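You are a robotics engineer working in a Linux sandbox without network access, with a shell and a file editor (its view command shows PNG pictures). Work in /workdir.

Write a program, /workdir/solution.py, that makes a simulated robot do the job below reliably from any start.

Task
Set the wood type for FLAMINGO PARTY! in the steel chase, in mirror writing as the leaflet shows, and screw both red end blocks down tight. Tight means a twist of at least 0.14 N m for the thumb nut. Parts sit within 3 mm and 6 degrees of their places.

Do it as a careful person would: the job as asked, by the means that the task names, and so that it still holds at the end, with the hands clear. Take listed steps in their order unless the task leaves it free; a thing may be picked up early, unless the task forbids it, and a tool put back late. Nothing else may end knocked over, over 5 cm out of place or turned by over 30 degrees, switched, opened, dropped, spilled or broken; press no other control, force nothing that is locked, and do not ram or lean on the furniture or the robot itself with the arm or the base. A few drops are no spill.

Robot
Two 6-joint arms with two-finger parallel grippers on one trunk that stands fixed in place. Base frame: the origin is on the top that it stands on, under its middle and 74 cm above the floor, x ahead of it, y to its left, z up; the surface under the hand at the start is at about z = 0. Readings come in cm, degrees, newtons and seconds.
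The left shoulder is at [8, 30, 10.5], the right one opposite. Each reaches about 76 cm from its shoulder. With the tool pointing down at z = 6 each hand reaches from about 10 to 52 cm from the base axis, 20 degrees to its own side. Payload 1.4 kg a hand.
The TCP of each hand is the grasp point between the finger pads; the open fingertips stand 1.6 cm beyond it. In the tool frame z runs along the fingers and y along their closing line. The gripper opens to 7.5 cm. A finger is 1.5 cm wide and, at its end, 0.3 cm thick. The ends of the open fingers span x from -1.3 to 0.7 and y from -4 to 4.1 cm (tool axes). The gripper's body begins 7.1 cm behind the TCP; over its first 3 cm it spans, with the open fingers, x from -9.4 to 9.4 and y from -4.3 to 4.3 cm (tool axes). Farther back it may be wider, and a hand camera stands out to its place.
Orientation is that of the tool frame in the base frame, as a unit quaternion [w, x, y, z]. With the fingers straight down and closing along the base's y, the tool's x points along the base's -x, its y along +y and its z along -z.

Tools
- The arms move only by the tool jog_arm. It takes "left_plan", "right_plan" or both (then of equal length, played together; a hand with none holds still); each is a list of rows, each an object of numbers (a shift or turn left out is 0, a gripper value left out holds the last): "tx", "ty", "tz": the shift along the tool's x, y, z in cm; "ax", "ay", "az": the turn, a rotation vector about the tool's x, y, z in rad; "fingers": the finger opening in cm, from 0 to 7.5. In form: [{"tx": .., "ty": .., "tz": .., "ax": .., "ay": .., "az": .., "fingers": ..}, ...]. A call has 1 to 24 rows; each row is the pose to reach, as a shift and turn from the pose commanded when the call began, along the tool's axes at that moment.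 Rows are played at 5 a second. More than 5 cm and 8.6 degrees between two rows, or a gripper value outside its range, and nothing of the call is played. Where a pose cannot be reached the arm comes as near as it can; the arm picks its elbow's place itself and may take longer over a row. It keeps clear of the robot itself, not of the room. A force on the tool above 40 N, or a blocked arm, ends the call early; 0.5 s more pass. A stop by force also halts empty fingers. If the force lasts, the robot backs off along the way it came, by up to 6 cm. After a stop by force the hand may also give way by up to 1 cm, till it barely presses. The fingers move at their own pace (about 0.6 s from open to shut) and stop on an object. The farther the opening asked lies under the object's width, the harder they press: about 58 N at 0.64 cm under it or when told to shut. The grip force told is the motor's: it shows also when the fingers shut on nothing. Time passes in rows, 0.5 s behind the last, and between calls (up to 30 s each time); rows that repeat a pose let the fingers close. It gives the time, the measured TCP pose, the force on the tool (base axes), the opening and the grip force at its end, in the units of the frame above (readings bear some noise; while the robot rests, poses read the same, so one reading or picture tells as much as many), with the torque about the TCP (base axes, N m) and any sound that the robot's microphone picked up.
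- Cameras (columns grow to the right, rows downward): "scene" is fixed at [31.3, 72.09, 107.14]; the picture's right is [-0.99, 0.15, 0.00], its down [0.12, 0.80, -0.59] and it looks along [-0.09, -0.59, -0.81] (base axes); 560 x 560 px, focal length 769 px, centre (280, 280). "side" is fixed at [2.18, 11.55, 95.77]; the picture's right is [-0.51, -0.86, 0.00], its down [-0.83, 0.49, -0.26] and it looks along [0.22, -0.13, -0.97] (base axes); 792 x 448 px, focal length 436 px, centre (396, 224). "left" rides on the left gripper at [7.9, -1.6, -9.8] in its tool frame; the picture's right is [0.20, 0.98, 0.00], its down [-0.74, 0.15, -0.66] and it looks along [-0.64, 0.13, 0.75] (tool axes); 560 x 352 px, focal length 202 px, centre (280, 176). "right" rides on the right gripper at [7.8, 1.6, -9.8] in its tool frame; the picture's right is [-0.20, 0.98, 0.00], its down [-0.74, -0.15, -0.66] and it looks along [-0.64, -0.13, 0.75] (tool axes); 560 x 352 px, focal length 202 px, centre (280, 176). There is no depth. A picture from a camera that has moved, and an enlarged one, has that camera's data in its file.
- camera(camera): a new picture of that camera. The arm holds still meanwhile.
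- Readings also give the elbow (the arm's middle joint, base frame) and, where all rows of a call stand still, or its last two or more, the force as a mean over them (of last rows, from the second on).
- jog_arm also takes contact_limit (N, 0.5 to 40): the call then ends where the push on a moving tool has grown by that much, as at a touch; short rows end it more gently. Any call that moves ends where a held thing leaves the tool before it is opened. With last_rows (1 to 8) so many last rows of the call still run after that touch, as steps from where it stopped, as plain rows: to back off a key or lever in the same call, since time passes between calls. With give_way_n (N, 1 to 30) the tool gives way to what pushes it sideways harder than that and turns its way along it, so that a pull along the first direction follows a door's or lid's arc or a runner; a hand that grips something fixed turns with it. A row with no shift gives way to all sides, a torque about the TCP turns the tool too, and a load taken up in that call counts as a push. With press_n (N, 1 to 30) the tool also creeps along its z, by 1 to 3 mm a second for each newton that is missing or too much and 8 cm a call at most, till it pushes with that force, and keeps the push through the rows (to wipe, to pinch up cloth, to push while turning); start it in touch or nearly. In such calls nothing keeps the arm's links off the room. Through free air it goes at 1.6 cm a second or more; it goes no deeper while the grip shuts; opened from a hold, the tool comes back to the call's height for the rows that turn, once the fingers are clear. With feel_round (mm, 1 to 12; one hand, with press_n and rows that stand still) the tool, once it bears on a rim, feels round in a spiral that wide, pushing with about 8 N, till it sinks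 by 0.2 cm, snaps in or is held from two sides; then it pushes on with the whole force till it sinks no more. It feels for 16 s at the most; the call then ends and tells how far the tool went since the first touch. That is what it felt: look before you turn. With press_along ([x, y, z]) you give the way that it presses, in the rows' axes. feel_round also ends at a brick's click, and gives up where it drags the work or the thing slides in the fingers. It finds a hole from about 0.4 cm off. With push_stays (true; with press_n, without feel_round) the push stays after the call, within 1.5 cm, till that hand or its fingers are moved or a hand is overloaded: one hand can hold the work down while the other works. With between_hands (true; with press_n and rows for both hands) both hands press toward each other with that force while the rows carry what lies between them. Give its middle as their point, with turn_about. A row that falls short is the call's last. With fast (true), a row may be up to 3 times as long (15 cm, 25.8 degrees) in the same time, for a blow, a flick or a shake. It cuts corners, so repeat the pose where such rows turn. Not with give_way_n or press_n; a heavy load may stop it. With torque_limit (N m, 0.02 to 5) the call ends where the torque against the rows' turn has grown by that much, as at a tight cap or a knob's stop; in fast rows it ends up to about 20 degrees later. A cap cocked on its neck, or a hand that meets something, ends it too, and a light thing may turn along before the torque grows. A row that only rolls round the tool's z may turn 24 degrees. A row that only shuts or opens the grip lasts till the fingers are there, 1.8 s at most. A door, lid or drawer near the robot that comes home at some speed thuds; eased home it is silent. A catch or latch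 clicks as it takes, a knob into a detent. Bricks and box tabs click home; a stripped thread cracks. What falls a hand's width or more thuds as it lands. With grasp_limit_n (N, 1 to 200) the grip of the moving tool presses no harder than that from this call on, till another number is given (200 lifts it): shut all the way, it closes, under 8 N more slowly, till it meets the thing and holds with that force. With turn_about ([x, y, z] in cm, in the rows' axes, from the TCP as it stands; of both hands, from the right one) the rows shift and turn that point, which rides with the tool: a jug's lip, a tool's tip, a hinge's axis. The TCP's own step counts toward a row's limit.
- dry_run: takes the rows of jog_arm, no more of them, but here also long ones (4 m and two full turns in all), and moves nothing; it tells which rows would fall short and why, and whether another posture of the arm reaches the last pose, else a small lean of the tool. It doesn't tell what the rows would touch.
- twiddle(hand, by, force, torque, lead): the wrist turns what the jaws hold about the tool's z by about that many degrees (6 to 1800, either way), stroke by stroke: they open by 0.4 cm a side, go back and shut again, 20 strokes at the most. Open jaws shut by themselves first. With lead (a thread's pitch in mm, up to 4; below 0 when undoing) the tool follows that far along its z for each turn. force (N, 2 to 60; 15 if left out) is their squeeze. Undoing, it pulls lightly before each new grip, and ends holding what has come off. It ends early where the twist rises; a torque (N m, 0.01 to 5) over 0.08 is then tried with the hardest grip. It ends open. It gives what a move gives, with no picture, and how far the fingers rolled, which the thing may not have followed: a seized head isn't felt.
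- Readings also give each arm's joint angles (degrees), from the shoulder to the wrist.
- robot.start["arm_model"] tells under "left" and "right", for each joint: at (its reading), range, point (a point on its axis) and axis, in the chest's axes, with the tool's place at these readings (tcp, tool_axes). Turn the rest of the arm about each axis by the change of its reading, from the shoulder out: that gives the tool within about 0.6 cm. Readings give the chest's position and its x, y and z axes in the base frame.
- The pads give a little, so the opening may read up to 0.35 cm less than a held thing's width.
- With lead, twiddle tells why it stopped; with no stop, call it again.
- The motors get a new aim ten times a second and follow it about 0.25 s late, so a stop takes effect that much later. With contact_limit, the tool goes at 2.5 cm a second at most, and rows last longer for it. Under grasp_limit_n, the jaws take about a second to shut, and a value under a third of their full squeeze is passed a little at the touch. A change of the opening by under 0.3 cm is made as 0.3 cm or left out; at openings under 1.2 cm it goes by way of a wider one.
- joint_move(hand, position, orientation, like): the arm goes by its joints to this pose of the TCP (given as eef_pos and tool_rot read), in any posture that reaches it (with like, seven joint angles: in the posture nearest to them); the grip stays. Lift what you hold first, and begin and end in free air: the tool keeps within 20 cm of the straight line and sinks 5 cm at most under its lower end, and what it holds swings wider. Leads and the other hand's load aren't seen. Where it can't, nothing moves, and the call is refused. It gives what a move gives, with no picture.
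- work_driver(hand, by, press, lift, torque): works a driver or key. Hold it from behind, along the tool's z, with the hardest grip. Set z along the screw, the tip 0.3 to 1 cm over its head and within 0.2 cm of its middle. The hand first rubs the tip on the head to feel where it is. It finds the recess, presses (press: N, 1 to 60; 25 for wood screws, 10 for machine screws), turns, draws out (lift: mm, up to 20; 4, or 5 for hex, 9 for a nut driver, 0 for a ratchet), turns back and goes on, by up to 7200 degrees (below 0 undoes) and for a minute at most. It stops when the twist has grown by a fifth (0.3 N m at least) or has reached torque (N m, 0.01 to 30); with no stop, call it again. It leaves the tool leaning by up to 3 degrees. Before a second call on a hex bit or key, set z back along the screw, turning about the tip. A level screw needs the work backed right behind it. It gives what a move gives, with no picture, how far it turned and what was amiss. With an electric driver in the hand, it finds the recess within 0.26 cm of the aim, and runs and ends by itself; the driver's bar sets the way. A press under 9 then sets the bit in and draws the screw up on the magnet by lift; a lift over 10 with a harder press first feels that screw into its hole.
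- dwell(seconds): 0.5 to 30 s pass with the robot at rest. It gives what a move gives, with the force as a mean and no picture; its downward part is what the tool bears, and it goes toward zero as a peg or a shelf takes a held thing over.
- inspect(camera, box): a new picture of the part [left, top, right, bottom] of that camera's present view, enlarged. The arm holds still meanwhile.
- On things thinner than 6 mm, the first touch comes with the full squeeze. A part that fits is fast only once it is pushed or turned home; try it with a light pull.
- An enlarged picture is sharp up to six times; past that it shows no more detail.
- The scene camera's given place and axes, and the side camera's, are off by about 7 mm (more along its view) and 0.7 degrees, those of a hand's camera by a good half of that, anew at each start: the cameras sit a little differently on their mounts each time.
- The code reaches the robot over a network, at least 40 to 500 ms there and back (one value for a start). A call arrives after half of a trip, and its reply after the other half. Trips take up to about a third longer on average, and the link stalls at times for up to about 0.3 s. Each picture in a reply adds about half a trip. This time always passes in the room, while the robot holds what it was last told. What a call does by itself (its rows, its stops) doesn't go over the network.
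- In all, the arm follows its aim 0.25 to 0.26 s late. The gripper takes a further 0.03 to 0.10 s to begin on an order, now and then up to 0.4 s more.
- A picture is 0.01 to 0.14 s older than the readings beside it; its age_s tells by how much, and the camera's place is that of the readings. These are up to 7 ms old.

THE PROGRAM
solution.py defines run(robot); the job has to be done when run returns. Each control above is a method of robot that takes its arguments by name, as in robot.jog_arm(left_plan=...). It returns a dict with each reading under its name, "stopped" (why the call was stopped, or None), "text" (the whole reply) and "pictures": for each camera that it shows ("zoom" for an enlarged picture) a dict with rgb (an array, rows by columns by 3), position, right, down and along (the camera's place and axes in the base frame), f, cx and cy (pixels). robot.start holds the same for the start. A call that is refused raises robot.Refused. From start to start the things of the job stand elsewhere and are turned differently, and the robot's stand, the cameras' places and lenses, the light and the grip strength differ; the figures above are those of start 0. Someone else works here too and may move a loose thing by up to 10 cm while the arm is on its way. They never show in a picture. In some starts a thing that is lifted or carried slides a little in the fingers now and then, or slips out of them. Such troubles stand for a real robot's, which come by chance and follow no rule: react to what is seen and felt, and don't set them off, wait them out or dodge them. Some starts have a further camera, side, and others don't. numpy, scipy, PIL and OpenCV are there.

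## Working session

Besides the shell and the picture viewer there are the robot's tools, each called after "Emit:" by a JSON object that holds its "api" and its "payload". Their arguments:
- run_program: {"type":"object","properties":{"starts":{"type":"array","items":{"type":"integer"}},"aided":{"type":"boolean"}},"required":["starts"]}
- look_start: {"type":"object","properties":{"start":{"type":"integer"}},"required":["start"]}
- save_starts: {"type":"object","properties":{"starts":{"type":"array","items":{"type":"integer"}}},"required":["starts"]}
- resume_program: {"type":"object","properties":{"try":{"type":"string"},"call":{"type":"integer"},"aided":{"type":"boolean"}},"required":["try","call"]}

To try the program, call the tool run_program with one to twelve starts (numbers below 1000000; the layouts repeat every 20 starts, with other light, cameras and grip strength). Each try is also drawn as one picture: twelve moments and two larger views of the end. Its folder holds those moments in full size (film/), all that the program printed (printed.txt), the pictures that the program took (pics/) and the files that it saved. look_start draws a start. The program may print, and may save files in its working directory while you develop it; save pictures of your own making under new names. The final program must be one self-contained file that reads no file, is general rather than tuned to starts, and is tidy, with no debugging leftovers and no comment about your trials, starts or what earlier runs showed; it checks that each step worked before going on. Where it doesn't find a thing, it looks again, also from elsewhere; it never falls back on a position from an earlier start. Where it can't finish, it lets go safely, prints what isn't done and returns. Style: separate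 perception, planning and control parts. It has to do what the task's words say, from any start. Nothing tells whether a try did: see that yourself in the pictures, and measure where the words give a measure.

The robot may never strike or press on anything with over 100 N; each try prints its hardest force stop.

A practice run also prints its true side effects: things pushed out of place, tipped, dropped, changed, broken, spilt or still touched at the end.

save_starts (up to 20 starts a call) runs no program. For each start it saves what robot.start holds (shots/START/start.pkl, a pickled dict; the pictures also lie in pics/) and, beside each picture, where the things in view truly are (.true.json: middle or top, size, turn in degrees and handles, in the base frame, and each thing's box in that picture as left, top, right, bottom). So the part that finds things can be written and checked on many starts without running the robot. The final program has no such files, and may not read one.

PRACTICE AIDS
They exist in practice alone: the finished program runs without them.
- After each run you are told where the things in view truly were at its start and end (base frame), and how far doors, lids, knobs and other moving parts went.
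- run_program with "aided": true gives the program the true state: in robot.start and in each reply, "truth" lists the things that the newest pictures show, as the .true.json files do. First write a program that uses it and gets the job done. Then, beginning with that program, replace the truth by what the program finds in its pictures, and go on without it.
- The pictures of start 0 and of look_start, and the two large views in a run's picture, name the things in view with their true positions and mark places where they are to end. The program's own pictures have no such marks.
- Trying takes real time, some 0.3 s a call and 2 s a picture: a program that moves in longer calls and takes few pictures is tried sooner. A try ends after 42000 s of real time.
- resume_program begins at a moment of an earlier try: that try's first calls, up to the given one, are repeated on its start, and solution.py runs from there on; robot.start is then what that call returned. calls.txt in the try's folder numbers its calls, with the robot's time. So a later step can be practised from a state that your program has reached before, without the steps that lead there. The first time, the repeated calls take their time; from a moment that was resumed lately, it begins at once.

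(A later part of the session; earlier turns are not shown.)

```bash
cd /workdir/dev; cat src/p0.py src/p3.py
```

```text
"""Sets FLAMINGO PARTY! in mirror writing in the steel chase and locks both rows up.

Lengths are in cm, angles in degrees unless a name says otherwise, and a pose is a 4x4 matrix.
The world frame is that of the cutting mat (origin in the middle of its top, axes as the robot's),
because the mat's grid tells each camera exactly where it is.

Parts of this file: geometry, the things of the job, perception, arm models, planning, control
and the job itself.
"""
import re
from contextlib import suppress
from copy import copy
from dataclasses import dataclass, field, replace
from functools import cached_property
from itertools import islice, product

import cv2
import numpy as np
from scipy.spatial.transform import Rotation

# ======================================================================================
# Geometry
# ======================================================================================

X, Y, Z = np.eye(3)


def frame(rotation=None, position=(0, 0, 0)):
    pose = np.eye(4)
    if rotation is not None:
        pose[:3, :3] = rotation
    pose[:3, 3] = position
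    return pose


def shift(x=0.0, y=0.0, z=0.0):
    return frame(position=(x, y, z))


def exp6(step):
    """The pose for a shift (cm) followed in the list by a rotation vector (rad)."""
    return frame(Rotation.from_rotvec(step[3:]).as_matrix(), step[:3])


def log6(pose):
    return np.r_[pose[:3, 3], Rotation.from_matrix(pose[:3, :3]).as_rotvec()]


def turn(axis, degrees, about=(0, 0, 0)):
    rotation = Rotation.from_rotvec(np.radians(degrees) * np.asarray(axis, float)).as_matrix()
    return frame(rotation, about - rotation @ about)


def flat(x, y, z=0.0, yaw=0.0):
    return shift(x, y, z) @ turn(Z, yaw)


def inv(pose):
    return frame(pose[:3, :3].T, -pose[:3, :3].T @ pose[:3, 3])


def apply(pose, points):
    return np.asarray(points, float) @ pose[:3, :3].T + pose[:3, 3]


def skew(v):
    return np.array([[0, -v[2], v[1]], [v[2], 0, -v[0]], [-v[1], v[0], 0]])


def adjoint(pose):
    rotation = pose[:3, :3]
    return np.block([[rotation, skew(pose[:3, 3]) @ rotation], [np.zeros((3, 3)), rotation]])


def yaw_of(pose):
    return np.degrees(np.arctan2(pose[1, 0] - pose[0, 1], pose[0, 0] + pose[1, 1]))


def tilt_of(pose):
    return np.degrees(np.arccos(np.clip(pose[2, 2], -1, 1)))


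def angle_between(a, b):
    return np.degrees(np.linalg.norm(log6(inv(a) @ b)[3:]))


def distance(a, b):
    return np.linalg.norm(a[:3, 3] - b[:3, 3])


def is_near(a, b, cm, degrees):
    return distance(a, b) < cm and angle_between(a, b) < degrees


def wrap(degrees):
    return (degrees + 180) % 360 - 180


def unit(v):
    return v / np.maximum(np.linalg.norm(v, axis=-1, keepdims=True), 1e-9)


def ramp(value, zero, one):
    return np.clip((value - zero) / (one - zero), 0, 1)


def nearest_face(pose):
    """The quarter turn that lays a box on the face that is lowest in this pose."""
    quarters = [turn(X, 90 * k) for k in range(4)] + [turn(Y, 90), turn(Y, -90)]
    return max(quarters, key=lambda quarter: pose[2, :3] @ quarter[2, :3])


def spread(cm, degrees):
    """Six standard deviations of a pose; each argument is one number or three."""
    return np.r_[np.broadcast_to(cm, 3), np.radians(np.broadcast_to(degrees, 3))]


# ======================================================================================
# The things of the job
# ======================================================================================

MAT_HALF = np.array([15.0, 33.0])
MAT_THICKNESS = 0.6
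GRID_PITCH = 2
WORK_AREA = np.array([[-27.0, -52.0], [16.8, 37.0]])   # mat and table, short of leaflet and tray

CHASE_HALF = np.array([5.0, 10.37])
CHASE_TOP = 1.27
CHASE_FLOOR = 0.42
ROW_X = (2.7, -2.7)
ROW_START = -9.41
STUD_Y, STUD_TOP = 8.31, 2.28

TYPE_LENGTH, TYPE_BODY, TYPE_HEIGHT = 2.6, 2.0, 2.29
END_PLATE, END_HEIGHT, END_FRONT, END_STEP, END_BACK = 0.9, 1.9, -3.4, -2.1, 1.1
NUT_RADIUS, NUT_HEIGHT = 0.95, 1.0
NUT_START = 1.83        # how low a nut sinks on its stud before the thread takes it

# The rows as the leaflet shows them from above, the far one first, each from its closed end on.
ROWS = (('F', 'L', 'A', 'M', 'I', 'N', 'G', 'O'),
        ('flamingo', 'P', 'A', 'R', 'T', 'Y', '!', 'balloon'))

# Width of each block, and the outlines of its raised face in 0.1 mm (x: up the letter, y: left).
TYPE_FACES = {
    'F': (1.58, '104,-62 104,62 72,62 72,-30 5,-30 5,59 -27,59 -27,-30 -104,-30 -104,-62'),
    'L': (1.60, '104,-63 104,-30 -71,-30 -71,62 -104,62 -104,-63'),
    'A': (2.00, '104,20 -104,81 -104,50 -51,34 -51,-34 -104,-50 -104,-81 104,-20'
                ' | 68,0 -18,-24 -18,24'),
    'M': (2.07, '104,86 -104,86 -104,56 60,56 -104,12 -104,-12 60,-56 -104,-56 -104,-86 104,-86'
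                ' 104,-41 -50,0 104,41'),
    'I': (1.21, '104,17 -104,17 -104,-17 104,-17'),
    'N': (1.81, '104,74 -104,74 -104,33 55,-42 -104,-42 -104,-74 104,-74 104,-32 -55,43 104,43'),
    'G': (1.99, '104,25 92,54 70,72 56,76 45,46 62,34 73,14 70,-20 51,-40 32,-46 -21,-47 -51,-36'
                ' -67,-19 -72,-4 -71,25 -56,51 -25,51 -25,11 6,11 6,82 -64,83 -88,58 -97,38'
                ' -102,9 -101,-16 -91,-41 -68,-64 -44,-74 -10,-80 20,-80 53,-74 77,-60 99,-30'
                ' 104,-10'),
    'O': (2.02, '104,12 94,43 74,65 40,79 0,84 -40,79 -74,65 -94,43 -104,12 -104,-12 -94,-43'
                ' -74,-65 -40,-79 0,-84 40,-79 74,-65 94,-43 104,-12'
                ' | 73,10 63,30 44,44 16,51 -16,51 -44,44 -63,30 -73,10 -73,-10 -63,-30 -44,-44'
                ' -16,-51 16,-51 44,-44 63,-30 73,-10'),
    'P': (1.73, '96,43 79,61 55,70 26,71 -3,63 -16,52 -29,29 -30,-36 -104,-36 -104,-69 104,-69'
                ' 104,16 | 66,26 71,12 71,-36 4,-36 3,11 11,26 25,35 53,34'),
    'R': (1.90, '92,50 79,62 63,69 26,69 0,58 -11,46 -17,33 -104,76 -104,40 -25,-1 -25,-45'
                ' -104,-45 -104,-78 104,-78 104,13 101,33'
                ' | 64,29 72,11 71,-45 9,-45 9,11 14,24 23,31 45,36'),
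    'T': (1.79, '104,72 71,72 71,17 -104,17 -104,-17 71,-17 71,-72 104,-72'),
    'Y': (1.89, '104,77 -16,17 -104,17 -104,-17 -16,-17 104,-77 104,-42 20,0 104,42'),
    '!': (1.21, '-66,15 -104,15 -104,-15 -66,-15 | 104,15 -40,12 -40,-12 104,-15'),
    'flamingo': (2.05, '109,41 101,60 90,67 77,65 86,54 81,35 66,35 44,50 23,52 8,42 -9,35 -28,12'
                       ' -109,12 -109,1 -31,1 -31,-7 -109,-9 -109,-22 -31,-22 -18,-46 -19,-67'
                       ' 4,-53 16,-42 30,-11 32,8 28,32 40,31 52,22 67,16 101,17 109,26'),
    'balloon': (1.66, '114,-9 113,11 102,32 81,47 58,53 30,50 15,44 -1,31 -13,9 -35,16 -55,13'
                      ' -77,-5 -94,-3 -106,7 -112,6 -106,-3 -86,-14 -73,-11 -47,9 -36,9 -14,-1'
                      ' -6,-24 6,-38 16,-45 40,-53 65,-52 86,-44 104,-29'),
}
SAME_UPSIDE_DOWN = ('I', 'N', 'O')


@dataclass(eq=False)
class Prism:
    outlines: list
    bottom: float
    top: float
    is_mark: bool = False   # a raised face or a hole, as against the body

    @cached_property
    def corners(self):
        """All corners of the bottom, and those of the top."""
        plan = np.vstack(self.outlines)
        return np.array([np.c_[plan, np.full(len(plan), z)] for z in (self.bottom, self.top)])

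    @cached_property
    def spans(self):
        """Which of the corners belong to each outline."""
        ends = np.cumsum([len(outline) for outline in self.outlines])
        return [slice(end - len(outline), end) for end, outline in zip(ends, self.outlines)]


@dataclass(eq=False)
class Shape:
    """A kind of part. Its frame lies in its underside, with x across the row."""
    name: str
    body: str               # colour classes
    mark: str
    prisms: list

    @cached_property
    def corners(self):
        return np.vstack([corners for prism in self.prisms for corners in prism.corners])

    @cached_property
    def low(self):
        return self.corners.min(0)

    @cached_property
    def high(self):
        return self.corners.max(0)

    @cached_property
    def middle(self):
        return (self.low + self.high) / 2

    @cached_property
    def radius(self):
        return np.linalg.norm(self.high - self.low) / 2

    @property
    def width(self):
        return self.high[1] - self.low[1]

    @cached_property
    def when_seated(self):
        """What shows of it in a row: the walls hide its foot, and a stud fills its hole."""
        sunk = 0 if self is NUT else CHASE_TOP - CHASE_FLOOR
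        return replace(self, prisms=[replace(prism, bottom=max(prism.bottom, sunk))
                                     for prism in self.prisms if prism.top > prism.bottom])

    @cached_property
    def edges(self):
        """Points along all edges, and the edges' directions there."""
        lines = []
        for prism in self.prisms:
            for corners in prism.corners[:1 + (prism.top > prism.bottom)]:
                for span in prism.spans:
                    lines += zip(corners[span], np.roll(corners[span], 1, 0))
            if prism.corners.shape[1] == 4 and not prism.is_mark:
                lines += zip(*prism.corners)
        return along_lines(lines, 0.12)


def along_lines(lines, step):
    points, directions = [], []
    for a, b in lines:
        count = max(1, round(np.linalg.norm(b - a) / step))
        points.append(a + np.outer((np.arange(count) + 0.5) / count, b - a))
        directions.append(np.tile(unit(b - a), (count, 1)))
    return np.vstack(points), np.vstack(directions)


def rectangle(half_x, y0, y1):
    return np.array([[-half_x, y0], [half_x, y0], [half_x, y1], [-half_x, y1]])


def circle(radius, corners=32):
    angles = np.arange(corners) * 2 * np.pi / corners
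    return radius * np.c_[np.cos(angles), np.sin(angles)]


def type_block(name, width, face):
    outlines = [np.array([pair.split(',') for pair in text.split()], float) / 100
                for text in face.split('|')]
    return Shape(name, 'wood', 'ink', [
        Prism([rectangle(TYPE_LENGTH / 2, -width / 2, width / 2)], 0, TYPE_BODY),
        Prism(outlines, TYPE_BODY, TYPE_HEIGHT, is_mark=True)])


TYPE = {name: type_block(name, *face) for name, face in TYPE_FACES.items()}
END_BLOCK = Shape('end block', 'red', 'hole', [
    Prism([rectangle(TYPE_LENGTH / 2, END_STEP, END_BACK)], 0, END_PLATE),
    Prism([circle(0.35, 20)], END_PLATE, END_PLATE, is_mark=True),
    Prism([rectangle(TYPE_LENGTH / 2, END_FRONT, END_STEP)], 0, END_HEIGHT)])
NUT = Shape('thumb nut', 'brass', 'hole', [Prism([circle(NUT_RADIUS)], 0, NUT_HEIGHT)])
STUD = Shape('stud', 'brass', 'brass', [Prism([circle(0.33, 8)], 0, STUD_TOP - CHASE_FLOOR)])
SHAPES_BY_COLOUR = {'wood': list(TYPE.values()), 'red': [END_BLOCK], 'brass': [NUT]}
LOOKALIKES = (TYPE['I'], TYPE['!'])
GOOD_FIT = 0.72
SEATED_FIT = {'wood': 0.55, 'red': 0.3, 'brass': 0.5}   # lower, as a seated part is partly hidden


@dataclass(eq=False)
class Part:
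    shape: Shape
    pose: np.ndarray
    quality: float = 1.0    # how well the picture bore it out, up to 1
    evidence: float = 0.0   # area of the picture that it explains (cm2)
    certain: bool = True    # whether it was seen well enough to rule other kinds out

    @property
    def centre(self):
        return apply(self.pose, self.shape.middle)

    @property
    def is_upright(self):
        return tilt_of(self.pose) < 45

    def may_be(self, shape):
        alike = shape in LOOKALIKES and self.shape in LOOKALIKES if self.is_upright else shape.body == self.shape.body
        return self.quality > GOOD_FIT and (self.shape is shape or alike and not self.certain)


@dataclass
class Bench:
    """What is known to lie where."""
    chase: np.ndarray = None
    loose: list = field(default_factory=list)
    seated: list = field(default_factory=list)    # (shape, pose in the chase's frame)

    def fixed(self):
        """The studs and the seated parts."""
        studs = [(STUD, shift(x, STUD_Y, CHASE_FLOOR)) for x in ROW_X if self.chase is not None]
        return [Part(shape, self.chase @ pose) for shape, pose in studs + self.seated]

    def parts(self):
        return self.loose + self.fixed()

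    def wanted(self, shape):
        """How many parts of this kind are still outside the chase."""
        stock = 2 if shape in (END_BLOCK, NUT) else sum(row.count(shape.name) for row in ROWS)
        return stock - sum(kind is shape for kind, _ in self.seated)

    def of_kind(self, shape):
        return [part for part in self.loose if part.may_be(shape)]

    def missing(self, colour, point):
        """The kinds of that colour that aren't all accounted for, leaving what is at a point aside."""
        known = [part.shape for part in self.loose
                 if part.quality > GOOD_FIT and np.linalg.norm(part.centre[:2] - point[:2]) > 1.5]
        return [shape for shape in SHAPES_BY_COLOUR[colour] if known.count(shape) < self.wanted(shape)]

    def is_on_chase(self, part):
        return self.beside_chase(part.centre) < 0.5

    def strays(self):
        """The loose parts that lie on the chase, from the rows' closed ends on."""
        parts = [part for part in self.loose
                 if part.quality > GOOD_FIT and self.is_on_chase(part) and self.wanted(part.shape) > 0]
        return sorted(parts, key=lambda part: part.centre @ self.chase[:3, 1])

    def is_astray(self, part):
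        """True for a part that has toppled or lies on the chase: one view can't tell its pose."""
        return self.is_on_chase(part) or not part.certain and tilt_of(part.pose) > 10

    def is_doubtful(self, part):
        twins = sum(other.shape is part.shape for other in self.loose)
        return not part.certain or twins > self.wanted(part.shape)

    def note(self, part):
        """Takes in a part that was seen, in place of what was thought to be there."""
        self.loose = [old for old in self.loose if np.linalg.norm(old.centre - part.centre) > 1.1]
        self.loose.append(part)

    def forget(self, part):
        self.loose = [other for other in self.loose if other is not part]

    def book(self, shape, place):
        """Counts a part as seated at that place in the chase."""
        centre = apply(self.chase @ place, shape.middle)
        self.loose = [part for part in self.loose if np.linalg.norm(part.centre - centre) > 2]
        self.seated.append((shape, place))

    def unbook(self, entry):
        """Counts a seated part as loose again, somewhere about its seat."""
        self.seated = [other for other in self.seated if other is not entry]
        self.loose.append(Part(entry[0], self.chase @ entry[1], certain=False))

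    def has_seated(self, shape, seat):
        return any(kind is shape and distance(place, seat) < 2 for kind, place in self.seated)

    def row(self, x):
        """The blocks that are seated in the row at that x, from its closed end on."""
        return [entry for entry in self.seated if abs(entry[1][0, 3] - x) < 1 and entry[0] is not NUT]

    def row_end(self, x):
        """Where the type of the row at that x ends, in the chase's frame."""
< truncated lines 385-501 >
...s = overhang(shape, inv(reaching(tips, heading, lean))) + 0.15
        back = excess if 0 < excess < shape.width / 2 + 0.1 else 0
        found.append((inv(reaching(tips + Y * back, heading, lean)), abs(lean - (20 if heading < 0 else 5)) / 15))
    return found


def fallen_holds(part):
    """Holds across each axis that lies about level; the more one can right the part, the cheaper.

    As a last resort, level fingers take a part that leans on something by its edges.
    """
    shape, found = part.shape, []
    core = np.array([0, GRIP_Y.get(shape, 0), min(shape.prisms[0].top / 2 + 0.1, shape.middle[2])])
    for axis, sign, by_edges in product(np.eye(3), (1, -1), (False, True)):
        closing = sign * part.pose[:3, :3] @ axis
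        if not (0.25 < abs(closing[2]) < 0.85 if by_edges else abs(closing[2]) < 0.6):
            continue
        closing = unit(closing * (1, 1, not by_edges))
        down = way_down(closing)
        grip = frame(np.c_[np.cross(closing, down), closing, down],
                     apply(part.pose, np.where(axis, shape.middle, core)))
        for lean, depth in product((LEANS[0], -25, -12, 0, 15, 30, LEANS[1]), (0.3, 0.05, -0.2, -0.5)):
            hold = inv(grip @ shift(z=depth) @ turn(Y, -lean) @ shift(z=-FINGER_REACH)) @ part.pose
            left_over = max(tilt_of(levelled(top_first(hold, shape))) - 15, 0)
            found.append((hold, 2 + (25 if by_edges else left_over / 4) + abs(lean) / 40 - 3 * depth))
    return found


def way_down(closing):
    """The steepest way for fingers that close along this line to come down around a part."""
    return unit(closing * closing[2] - Z)


def top_first(hold, shape):
    """A nut is the same both ways up, so its face that is nearer to the hand counts as its top."""
    return hold @ turn(X, 180, shape.middle) if shape is NUT and hold[2, 2] > 0 else hold


def span_of(shape, hold):
    """How wide a held part is between the pads."""
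    return np.ptp(apply(hold, shape.corners)[:, 1])


def levelled(hold):
    """The attitude in which to set a held part down: upright if the hand can lean far enough."""
    options = []
    for up in (*hold[:3, :3].T, *-hold[:3, :3].T):
        if abs(up[1]) < 0.7:
            wanted = np.degrees(np.arctan2(-up[0], -up[2]))
            lean = np.clip(wanted, *LEANS)
            options.append((abs(wanted - lean) - 22 * up @ hold[:3, 2], lean))
    attitude = frame((reaching((0, 0, 0), 0, min(options)[1]) @ hold)[:3, :3])
    return turn(Z, -yaw_of(attitude)) @ attitude


def squared(hold, shape):
    """A hold as it is once the pads have shut: the part centred and square between them."""
    if shape is NUT and abs(hold[1, 2]) < 0.7:
        aside = np.cross(Y, hold[:3, 2])
        level = frame(np.c_[unit(aside), Y, np.cross(unit(aside), Y)])
    else:
        closing = hold[:3, np.argmax(np.abs(hold[1, :3]))]
        level = exp6(np.r_[0, 0, 0, np.cross(closing * np.sign(closing[1]), Y)]) @ frame(hold[:3, :3])
    grip = apply(inv(hold), Z * 1.2)
    pose = frame(position=Z * 1.2) @ level @ shift(*-grip)
    return shift(y=-apply(pose, shape.middle)[1]) @ pose


def lifted(tool, shape, hold):
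    """The tool's pose straight above this one, with a held part high enough to be carried."""
    return shift(z=CARRY_HEIGHT - apply(tool @ hold, shape.corners)[:, 2].min()) @ tool


def room_clearance(points):
    """How far each point is from the leaflet's stand, the tray and the wall."""
    x, y, z = np.moveaxis(points, -1, 0)
    leaflet = np.maximum(0.82 * (WORK_AREA[1, 0] - x) + 0.57 * (z + MAT_THICKNESS), np.abs(y + 3.5) - 23)
    tray = np.maximum.reduce([WORK_AREA[1, 1] - y, z - 6, np.abs(x) - 15])
    return np.minimum.reduce([leaflet, tray, y + 57.5])


def is_clear(tools):
    """For each tool pose, whether the hand's body and wrist stay off the room and the bench."""
    hand = np.einsum('nij,pj->npi', tools[:, :3, :3], HAND_POINTS) + tools[:, None, :3, 3]
    return (room_clearance(hand).min(1) > 0.5) & (hand[..., 2].min(1) > 0.6)


def part_clearance(points, parts):
    """The least distance from these points to those parts, each taken as a few boxes."""
    least = 9.0
    for part in parts:
        if np.linalg.norm(part.centre[:2] - points[0, :2]) < 16:
            local = apply(inv(part.pose), points)
            for prism in part.shape.prisms:
                beyond = np.maximum(prism.corners.min((0, 1)) - local, local - prism.corners.max((0, 1)))
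                least = min(least, (np.linalg.norm(beyond.clip(0), axis=1) + beyond.max(1).clip(None, 0)).min())
    return least


@dataclass
class Grasp:
    side: str
    hold: np.ndarray        # the part's pose in the tool
    hover: np.ndarray       # the tool's poses: at carrying height,
    above: np.ndarray       # with the fingertips just over the part,
    tool: np.ndarray        # and around it
    opening: float
    cost: float
    direct: bool            # whether the part can go into its seat like this


class Planner:
    """Chooses hands and poses from what is known of the bench. It moves nothing."""

    def __init__(self, bench, models):
        self.bench, self.models = bench, models

    def open_seats(self):
        return [entry for entry in seats_in_order() if not self.bench.has_seated(*entry)]

    def feasible(self, side, tools):
        """For each tool pose, whether that arm gets there clear of its limits and the room."""
        tools = np.asarray(tools)
        poses = tools.reshape(-1, 4, 4)
        return (is_clear(poses) & (self.models[side].joints_for(poses)[1] > 2.5)).reshape(tools.shape[:-2])

    def seats(self, shape, seat):
        """The poses in the world that count as this seat."""
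        return [self.bench.chase @ seat @ turn(Z, yaw) for yaw in (range(-180, 180, 20) if shape is NUT else [0])]

    def suits(self, shape, hold, slack=0.0):
        """Whether a part held like this can go into its seat without the fingers in the way."""
        tool = inv(hold)
        if shape is NUT:
            return tilt_of(tool @ FINGERS_DOWN) < 32 + 20 * slack
        lowest = apply(tool, SHUT_ON_TYPE)[:, 2].min()
        return (abs(tool[0, 1]) > 0.99 and apply(tool, HAND_POINTS)[:, 2].min() > 3.5 - slack
                and overhang(shape, hold) < 0.1 + slack
                and CHASE_TOP - CHASE_FLOOR - 0.05 < lowest < shape.high[2] - 0.45 + slack / 2)

    def goals(self, side, shape, all_holds, seat, slack=0.0):
        """For each hold, the poses of the part at which that hand could seat it."""
        found, seats = [[] for _ in all_holds], self.seats(shape, seat)
        trials = [(i, goal) for i, hold in enumerate(all_holds) if self.suits(shape, hold, slack) for goal in seats]
        ways = []
        for i, goal in trials:
            tool = goal @ inv(all_holds[i])
            tilt = turn(self.bench.chase[:3, 1], -ENTRY_TILT * (shape.body == 'wood'), goal[:3, 3])
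            ways.append([lifted(tool, shape, all_holds[i]), shift(z=1.2) @ tilt @ tool, tool])
        for (i, goal), works in zip(trials, self.feasible(side, ways).all(1) if ways else []):
            if works:
                found[i].append(goal)
        return found

    def goal(self, side, shape, hold, seat):
        """The best pose at which that hand can seat a held part, or None."""
        return min(self.goals(side, shape, [hold], seat, HOLD_SLACK)[0], default=None,
                   key=lambda goal: self.awkwardness(side, goal @ inv(hold)))

    def hand_room(self, tool, opening, part=None):
        """How far the hand stays from everything but that part. Its body needs more room."""
        others = [other for other in self.bench.parts() if other is not part]
        least = 9.0
        for points, margin in ((finger_points(opening), 0), (HAND_POINTS, 0.4)):
            points = apply(tool, points)
            above_floor = (points[:, 2] - self.bench.floor(points)).min() - margin - 0.1
            least = min(least, part_clearance(points, others) - margin, room_clearance(points).min(),
                        9 if above_floor > 0 else above_floor)
        return least

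    def straddles(self, tool, part=None):
        """Whether something other than that part and the studs would lie between the fingers."""
        others = [other for other in self.bench.parts() if other is not part and other.shape is not STUD]
        return part_clearance(apply(tool, BETWEEN_FINGERS), others) < 0.1

    def way_in(self, side, part, hold):
        """The tool's three poses on the way to a grasp. Near its own foot, an arm comes in aslant."""
        tool = part.pose @ inv(hold)
        down = way_down(tool[:3, 1])
        depth = apply(tool, Z * FINGER_REACH) @ down - (apply(part.pose, part.shape.corners) @ down).min()
        above = shift(*-down * (depth + 0.6)) @ tool
        away = tool[:2, 3] - self.models[side].foot
        outwards = shift(*unit(away) * np.clip(15 - np.linalg.norm(away), 0, 3))
        hover = outwards @ lifted(above, part.shape, hold)
        hover[2, 3] = max(hover[2, 3], above[2, 3] + 1)
        return hover, above, tool

    def grasps(self, part, seat, busy_side=None):
        """All feasible grasps of a loose part, the best first."""
        shape, found = part.shape, []
        options = holds(part)
        for side in SIDES:
            ways = [self.way_in(side, part, hold) for hold, _ in options]
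            chosen = np.flatnonzero(self.feasible(side, [way[::2] for way in ways]).all(1))
            all_goals = self.goals(side, shape, [options[i][0] for i in chosen], seat)
            for i, goals in zip(chosen, all_goals):
                (hold, cost), tool = options[i], ways[i][-1]
                span = span_of(shape, hold)
                room, opening = max((min(self.hand_room(tool, span + 2 * gap, part), gap), span + 2 * gap)
                                    for gap in (0.25, 0.45, 0.7))
                if room < 0.05:
                    continue
                cost += 12 * max(0.45 - room, 0) + 0.5 * (side != busy_side) + self.awkwardness(side, tool)
                cost += 10 * self.straddles(tool, part)
                cost += min((angle_between(goal, part.pose) / 180 for goal in goals), default=5.5)
                found.append(Grasp(side, hold, *ways[i], opening, cost, bool(goals)))
        return sorted(found, key=lambda grasp: grasp.cost)

    def awkwardness(self, side, tool):
        """A cost for a long reach, for a hand close to its own arm, and for a camera on the far side."""
        foot = self.models[side].foot
        away = tool[:2, 3] - foot
        reach = np.linalg.norm(away)
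        nearest = np.linalg.norm(apply(tool, HAND_POINTS)[:, :2] - foot, axis=1).min()
        return (reach / 40 + max(reach - 44, 0) / 2 + 1.5 * max(9.5 - nearest, 0)
                + 0.4 * (1 + unit(away) @ unit(tool[:2, 0])))

    def stopovers(self, side, shape, hold, seat, start):
        """Poses on the mat where that hand can leave a held part for a better grasp, best first."""
        target = apply(self.bench.chase, seat[:3, 3])
        places = []
        for x in np.arange(-12, 11, 2.0):
            for y in np.arange(-30, 31, 2.0):
                point = np.array([x, y, 1.0])
                room = min(part_clearance(point[None], self.bench.loose), self.bench.beside_chase(point)) - shape.radius
                if room > 0.8:
                    way = np.linalg.norm(point[:2] - start[:2]) + 1.5 * np.linalg.norm(point - target)
                    places.append((way + 8 * max(2.2 - room, 0), x, y))
        ranked = sorted((cost + abs(yaw) / 10, x, y, yaw) for cost, x, y in places for yaw in range(-180, 180, 30))
        attitude = levelled(hold)
        resting = attitude @ shift(*-shape.middle)
        opening = span_of(shape, hold) + 1.4
        resting = shift(z=max(-apply(resting, shape.corners)[:, 2].min(),
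                              0.25 - apply(resting @ inv(hold), finger_points(opening))[:, 2].min())) @ resting
        poses = [flat(x, y, 0, yaw) @ resting for _, x, y, yaw in ranked]
        tools = [pose @ inv(hold) for pose in poses]
        works = self.feasible(side, [(tool, lifted(tool, shape, hold)) for tool in tools]).all(1)
        poses = [pose for pose, ok in zip(poses, works) if ok]

        def is_free(pose):
            return self.hand_room(pose @ inv(hold), opening) > 0.3 and not self.straddles(pose @ inv(hold))

        def helps(pose):
            """Whether the best grasp from there seats the part, or at least turns it further upright."""
            return any(grasp.direct or tilt_of(levelled(grasp.hold)) < tilt_of(attitude) - 45
                       for grasp in self.grasps(self.bench.fallen(shape, pose), seat)[:1])

        yield from filter(helps, filter(is_free, poses[:20] + poses[20::max(1, len(poses) // 40)]))
        yield from filter(is_free, poses)

    def stroke(self, tips, busy_side):
        """The hand that best turns a nut with its fingertips there, and its first and last heading."""
        options = []
        for side, model in self.models.items():
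            away = tips[:2] - model.foot
            headings = np.degrees(np.arctan2(away[1], away[0])) + np.arange(-100, 101, 5)
            tools = np.array([reaching(tips, heading) for heading in headings])
            works = self.feasible(side, [(tool, shift(z=1.5) @ tool) for tool in tools]).all(1)
            ends = [(heading, min(self.hand_room(tool, NUT_OPENING), 0.4))
                    for heading, tool in zip(headings[works], tools[works])]
            cost = np.linalg.norm(away) + 15 * (side != busy_side)
            options += [(first - last + 400 * room + 100 * last_room - cost, side, first, last)
                        for first, room in ends for last, last_room in ends if 30 <= first - last <= 170]
        return max(options)[1:] if options else None

    def parking(self, side):
        """A pose beyond the mat's end, out of the other arm's way."""
        x, y = self.models[side].foot
        sign = 1 if side == 'left' else -1
        aside = sign * np.clip(39 - sign * y, 0, 20)
        return reaching((x + np.sqrt(24 ** 2 - aside ** 2), y + aside, 9.5), np.degrees(np.arcsin(aside / 24)))

    def viewpoints(self, side, point):
        """Tool poses from which that hand's camera sees a point of the bench, the best first."""
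        away = point[:2] - self.models[side].foot
        bearing = np.degrees(np.arctan2(away[1], away[0]))
        poses = [flat(*point[:2], 0, bearing + swing)
                 @ reaching(((height + 1.6) * -np.tan(np.radians(lean + 15)) + 3.2, 0, height), 0, lean)
                 for swing in (0, -50, 50, -100, 100) for lean in (0, 15, 30, -15) for height in (10, 7)]
        other, = set(SIDES) - {side}
        other_arm = np.array([self.models[other].foot, self.parking(other)[:2, 3]])
        return [pose for pose, ok in zip(poses, self.feasible(side, poses))
                if ok and np.linalg.norm(other_arm - pose[:2, 3], axis=1).min() > 20]
```

```bash
cd /workdir/dev; sed -n 380,421p src/p0.py; sed -n 1,85p src/p3.py
```

```text
        """The blocks that are seated in the row at that x, from its closed end on."""
        return [entry for entry in self.seated if abs(entry[1][0, 3] - x) < 1 and entry[0] is not NUT]

    def row_end(self, x):
        """Where the type of the row at that x ends, in the chase's frame."""
        return max((place[1, 3] + shape.width / 2 for shape, place in self.row(x)), default=ROW_START)

    def beside_chase(self, point):
        """How far a point lies outside the chase's outline."""
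        if self.chase is None:
            return np.inf
        return (np.abs(apply(inv(self.chase), point)[:2]) - CHASE_HALF).max()

    def floor(self, points):
        """The height of table, mat or chase under each point."""
        heights = np.where((np.abs(points[..., :2]) > MAT_HALF).any(-1), -MAT_THICKNESS, 0.0)
        if self.chase is None:
            return heights
        local = np.abs(apply(inv(self.chase), points))
        in_row = (np.abs(local[..., 0] - ROW_X[0]) < 1.45) & (local[..., 1] < -ROW_START + 0.1)
        on_chase = (local[..., :2] < CHASE_HALF).all(-1)
        return np.where(on_chase, np.where(in_row, CHASE_FLOOR, CHASE_TOP), heights)

    def rest(self, shape, point, attitude):
        """The pose of a part that rests at a point, and how far the truth may differ from it."""
        centred = shift(point[0], point[1]) @ attitude @ shift(*-shape.middle)
        corners = apply(centred, shape.corners)
        floors = self.floor(corners)
        lifts = floors - corners[:, 2]
        upward = np.abs(attitude[2, :3]) > 0.7
        level = np.abs(attitude[2, :3]).max() > 0.9999
        firm = level and (np.ptp(floors) == 0 or np.median(floors) == floors.max() == 0)
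        sink, tilt = (0.02, 0.3) if firm else (0.25, 10)
        return shift(z=lifts.max()) @ centred, spread(np.where(upward, sink, 1), np.where(upward, 20, tilt))

    def fallen(self, shape, pose):
        """The part as it will lie after it was let go at that pose."""
        face = nearest_face(pose)
        attitude = turn(Z, yaw_of(pose @ inv(face))) @ face
        return Part(shape, self.rest(shape, apply(pose, shape.middle), attitude)[0], certain=tilt_of(pose) < 10)


# ======================================================================================
# Planning: grasps, stopovers and viewpoints
# ======================================================================================

CARRY_HEIGHT = 3.5      # underside of a carried part: above set type and studs
ENTRY_TILT = 8          # a block enters its row with one edge first
NUT_OPENING = 2.8
ENTRY_GAP = 0.55        # and this far from its neighbour
HOLD_SLACK = 0.25       # how much worse than planned a hold may turn out
LEANS = (-40, 45)       # how far the fingers can be swung towards the hand's camera, and away from it
GRIP_Y = {END_BLOCK: (END_FRONT + END_STEP) / 2}    # other parts are taken by their middle
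FINGERS_DOWN = frame(np.diag([-1.0, 1.0, -1.0]))
HAND_POINTS = np.array([(x, y, z) for outline, ys in (
    (((-9.4, -7.1), (-5, -7.1), (-0.5, -7.1)), np.linspace(-5, 5, 7)),                  # rail
    (((7.0, -10.4), (8.5, -8.9), (9.3, -9.7), (10.1, -10.5)), np.linspace(-3, 3, 5)),   # camera
    (((-13, -14), (-13, -20), (-8, -27)), (-3.5, 3.5)))                                 # wrist
    for x, z in outline for y in ys])


def seats_in_order():
    """Each part's kind and pose in the chase, in the order of the leaflet's steps."""
    steps = []
    for x, row in zip(ROW_X, ROWS):
        y = ROW_START
        for name in row:
            steps.append((TYPE[name], shift(x, y + TYPE[name].width / 2, CHASE_FLOOR)))
            y += TYPE[name].width
    steps += [(END_BLOCK, shift(x, STUD_Y, CHASE_FLOOR)) for x in ROW_X]
    return steps + [(NUT, shift(x, STUD_Y, CHASE_FLOOR + END_PLATE)) for x in ROW_X]


def finger_points(opening):
    """Points on both fingers. A finger widens upwards on the side away from the camera."""
    return np.array([(x, sign * (opening / 2 + thickness), FINGER_REACH - up)
                     for up in np.r_[np.arange(0, 2.9, 0.2), np.arange(3.4, 8.7, 0.65)]
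                     for x in np.linspace(-0.6 - up, 0.65, min(3 + round(2 * up), 8))
                     for thickness in (0, 0.3 + 0.3 * up) for sign in (-1, 1)])


SHUT_ON_TYPE, BETWEEN_FINGERS = finger_points(TYPE_LENGTH), finger_points(0)


def reaching(point, heading, lean=0.0):
    """The tool's pose with its fingertips at a point, swung away from its camera by lean."""
    return flat(*point, heading) @ FINGERS_DOWN @ turn(Y, -lean) @ shift(z=-FINGER_REACH)


def overhang(shape, hold):
    """How far the fingers stand out past a held block's leading face, where a neighbour would be."""
    fingers = apply(inv(hold), SHUT_ON_TYPE)
    return shape.low[1] - fingers[fingers[:, 2] < TYPE_BODY + 0.1, 1].min(initial=9)


def holds(part):
    """Ways to hold a part: its pose in the tool, and a cost."""
    return ((upright_holds(part.shape) if part.is_upright else [])
            + (fallen_holds(part) if tilt_of(part.pose) > 10 else []))


def low_tips(lean):
    """How close to the mat the fingertips can go."""
    return 0.35 + 0.009 * abs(lean)


def upright_holds(shape):
    if shape is NUT:
        return [(inv(reaching((0, 0, low_tips(lean)), heading, lean)), abs(lean) / 10)
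                for heading in range(-180, 180, 20) for lean in (LEANS[0], -30, 0, 15, 30, 42)]
    found = []
    for lean, heading in product((LEANS[0], -33, -25, -12, 0, 10, 20, 30, 40), (-90, 90, 0, 180)):
        if shape is END_BLOCK and heading % 180 == 0:       # lengthwise, only its low plate offers a grip
            found.append((inv(reaching((0, shape.middle[1], low_tips(lean)), heading, lean)), 3 + abs(lean) / 15))
            continue
        tips = np.array([0, GRIP_Y.get(shape, 0), (1.05 if shape is END_BLOCK else 1.2) + 0.005 * abs(lean)])
        if lean < -30:      # close to an arm's foot, only a skewed hold may be left; the pads square it
            found += [(inv(reaching(tips, heading + skewed, lean) @ shift(x=-0.3)), 4) for skewed in (-14, 14)]
        if heading % 180 == 0:
            found.append((inv(reaching(tips, heading, lean)), 2 + abs(lean) / 15))
            continue
        excess = overhang(shape, inv(reaching(tips, heading, lean))) + 0.15
        back = excess if 0 < excess < shape.width / 2 + 0.1 else 0
        found.append((inv(reaching(tips + Y * back, heading, lean)), abs(lean - (20 if heading < 0 else 5)) / 15))
    return found
```

```bash
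cd /workdir/dev; cat src/p5.py
```

```text
# ======================================================================================
# Looking around
# ======================================================================================

class Scout:
    """Takes the cameras where they are needed and keeps the bench's model up to date."""
    FIRST_SIGHTS = {'left': ((-8, 25), (3, 22), (2, 6)), 'right': ((-9, -27), (3, -22), (0, -5))}
    MORE_SIGHTS = [(x, y) for y in (0, -14, 14, -28, 28, -42) for x in (-6, 10, -20)]

    def __init__(self, arms, eyes, planner, bench):
        self.arms, self.eyes, self.planner, self.bench = arms, eyes, planner, bench
        self.chase_lost = True
        self.chase_seen = False     # in the last view

    def get_bearings(self):
        """Lets each hand learn where it is, over its half of the mat, and finds the chase."""
        for side in SIDES:
            self.eyes.take_in(side, self.eyes.robot.start['pictures'][side])
        for side in SIDES:
            sights, sightings = self.FIRST_SIGHTS[side], {-1: [], 1: []}
            for count, sight in enumerate([*sights, *self.MORE_SIGHTS]):
                if (count < len(sights) or sightings) and self.look_at(np.array(sight), [side]):
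                    self.eyes.check_fingertips(self.arms.hands[side], sightings)
        if self.chase_lost:
            self.look_for_chase()

    def look_for_chase(self):
        self.chase_lost = True
        if not self.search(lambda: not self.chase_lost, [(0, 0)]):
            raise GiveUp("the chase can't be found")

    def go_over(self, point, sides=SIDES, earlier=()):
        """Takes a hand's camera over a point, on another side of it than those earlier views.

        Gives that hand's side, or None if none gets there.
        """
        def cost(side, rank, pose):
            effort = 3 * self.planner.awkwardness(side, pose) + (side != self.arms.busy_side)
            if not earlier:
                return effort + rank
            ray = unit((pose @ self.arms.hands[side].model.mount)[:3, 3] - np.r_[point[:2], 0])
            change = min(np.linalg.norm(unit(ray[:2]) - unit(view.pose[:2, 3] - point[:2])) for view in earlier)
            return effort - 6 * change + 15 * abs(ray[2] - 0.83)

        options = [(side, rank, pose) for side in sides
                   for rank, pose in enumerate(self.planner.viewpoints(side, point)[:None if earlier else 4])]
        for side, _, pose in sorted(options, key=lambda option: cost(*option))[:12]:
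            hand = self.arms.use(side)
            if hand.can_reach(pose):
                hand.rise()
                hand.travel(pose, fingers=None if hand.is_shut else 7.5)
                return side
        return None

    def look_at(self, point, sides=SIDES):
        """Notes what a hand's camera sees from over a point. False if none gets there."""
        side = self.go_over(point, sides)
        if side is not None:
            self.survey(side, near=point)
        return side is not None

    def walk_round(self, point):
        """Views of a point from up to three sides; each is given while the camera is still there."""
        views = []
        for _ in range(3):
            side = self.go_over(point, earlier=views)
            if side is not None:
                views.append(self.look(side))
                yield views[-1]

    def examine(self, part):
        """Finds out how a part lies that has gone astray, or that it isn't there."""
        closeups = [self.eyes.closeup(part.centre, part.shape.radius + 2, 40)
                    for view in self.walk_round(part.centre) if view.located]
        self.bench.forget(part)
        if closeups:
            found = reconstruct(closeups, self.bench, part)
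            if any(is_new(closeup, found, self.bench.fixed()) for closeup in closeups):
                self.bench.note(found)

    def see_seated(self, shape, place):
        """The part at that place in the chase as the last view has it, or None if it isn't there."""
        pose = self.bench.chase @ place
        closeup = self.eyes.closeup(apply(pose, shape.middle), shape.radius + 0.4, 70)
        part = fit_seated(behind_type(closeup, self.bench, shape, pose), shape, pose)
        highest = NUT_START + 0.25 if shape is NUT else CHASE_FLOOR + 0.4
        fits = part.quality > SEATED_FIT[shape.body] and part.pose[2, 3] < highest and tilt_of(part.pose) < 8
        return part if fits else None

    def proofread(self):
        """Checks the rows that are still open. False if that has brought up more to do."""
        bench = self.bench
        rows = [row for row in map(bench.row, ROW_X) if row and row[-1][0] is not END_BLOCK]
        doubtful = sum(rows, [])
        if not doubtful:
            return True
        for view in self.walk_round(apply(bench.chase, np.mean([place[:3, 3] for _, place in doubtful], 0))):
            doubtful = [entry for entry in doubtful if not (view.located and self.see_seated(*entry))]
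            if not doubtful:
                return True
        self.look_at(apply(bench.chase, doubtful[0][1][:3, 3]))     # something may just lie on top
        for row in [] if bench.strays() else rows:
            while row and any(entry is row[-1] for entry in doubtful):
                bench.unbook(row.pop())
        return not bench.strays()

    def look(self, camera):
        """A new view, which also tells where the chase stands now."""
        view, bench = self.eyes.look(camera), self.bench
        pose = None
        if camera in SIDES and view.located:
            pose = find_chase(view) if self.chase_lost else fit_chase(view, bench.chase)
        self.chase_seen = pose is not None
        if self.chase_seen:
            bench.chase, self.chase_lost = pose, False
        return view

    def survey(self, camera, near=None, but=None):
        """Looks through a camera and brings the list of loose parts up to date.

        Doubtful parts near the given point are made out anew.
        """
        view, bench = self.look(camera), self.bench

        def plain(point):
            if camera in SIDES and self.arms.hands[camera].is_shut:
                load = apply(self.arms.hands[camera].pose, Z * FINGER_REACH)
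                if np.linalg.norm(view.project(point) - view.project(load)) < 3.5 * view.scale(load):
                    return False
            return view.shows(point, 1.5) and view.scale(point) > 4.5 and view.elevation(point) > 33

        for part in bench.loose:
            if part is not but and plain(part.centre) and view.located:
                close = near is not None and np.linalg.norm(part.centre[:2] - near[:2]) < 9
                if camera in SIDES and is_gone(view, part) or close and bench.is_doubtful(part):
                    bench.forget(part)
        for colour, shapes in SHAPES_BY_COLOUR.items():
            for point in spots(view, colour, bench.parts())[:10]:
                if plain(point) and all(np.linalg.norm(part.centre[:2] - point[:2]) > 1.2 for part in bench.loose):
                    closeup = self.eyes.closeup(point, shapes[0].radius + 0.6, 32)
                    part = recognise(closeup, bench, colour, point)
                    if part.quality > 0.45 and is_new(closeup, part, bench.fixed()):
                        bench.note(part)

    def search(self, found, hints=()):
        """Looks from more and more places, first at the hinted ones, till found() holds."""
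        fixed_cameras = [camera for camera in self.eyes.robot.start['pictures'] if camera not in SIDES]
        for sight in [*hints, *fixed_cameras, *self.MORE_SIGHTS]:
            if found():
                break
            if isinstance(sight, str):
                self.arms.park()
                self.survey(sight)
            else:
                self.look_at(np.array(sight))
        return found()

    def find(self, shape, last_seen):
        """Makes sure that a loose part of that kind is known."""
        bench, visited = self.bench, []

        def found():
            while not bench.of_kind(shape):
                unclear = [part for part in bench.loose if part.shape.body == shape.body and bench.is_doubtful(part)
                           and all(np.linalg.norm(part.centre - place) > 2 for place in visited)]
                if not unclear:
                    return False
                visited.append(min(unclear, key=lambda part: abs(part.shape.width - shape.width)).centre)
                self.look_at(visited[-1])
            return True

        if last_seen is not None and len(bench.of_kind(shape)) < bench.wanted(shape):
            self.look_at(last_seen)
        if not self.search(found):
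            raise GiveUp(f"the {shape.name} can't be found")
```

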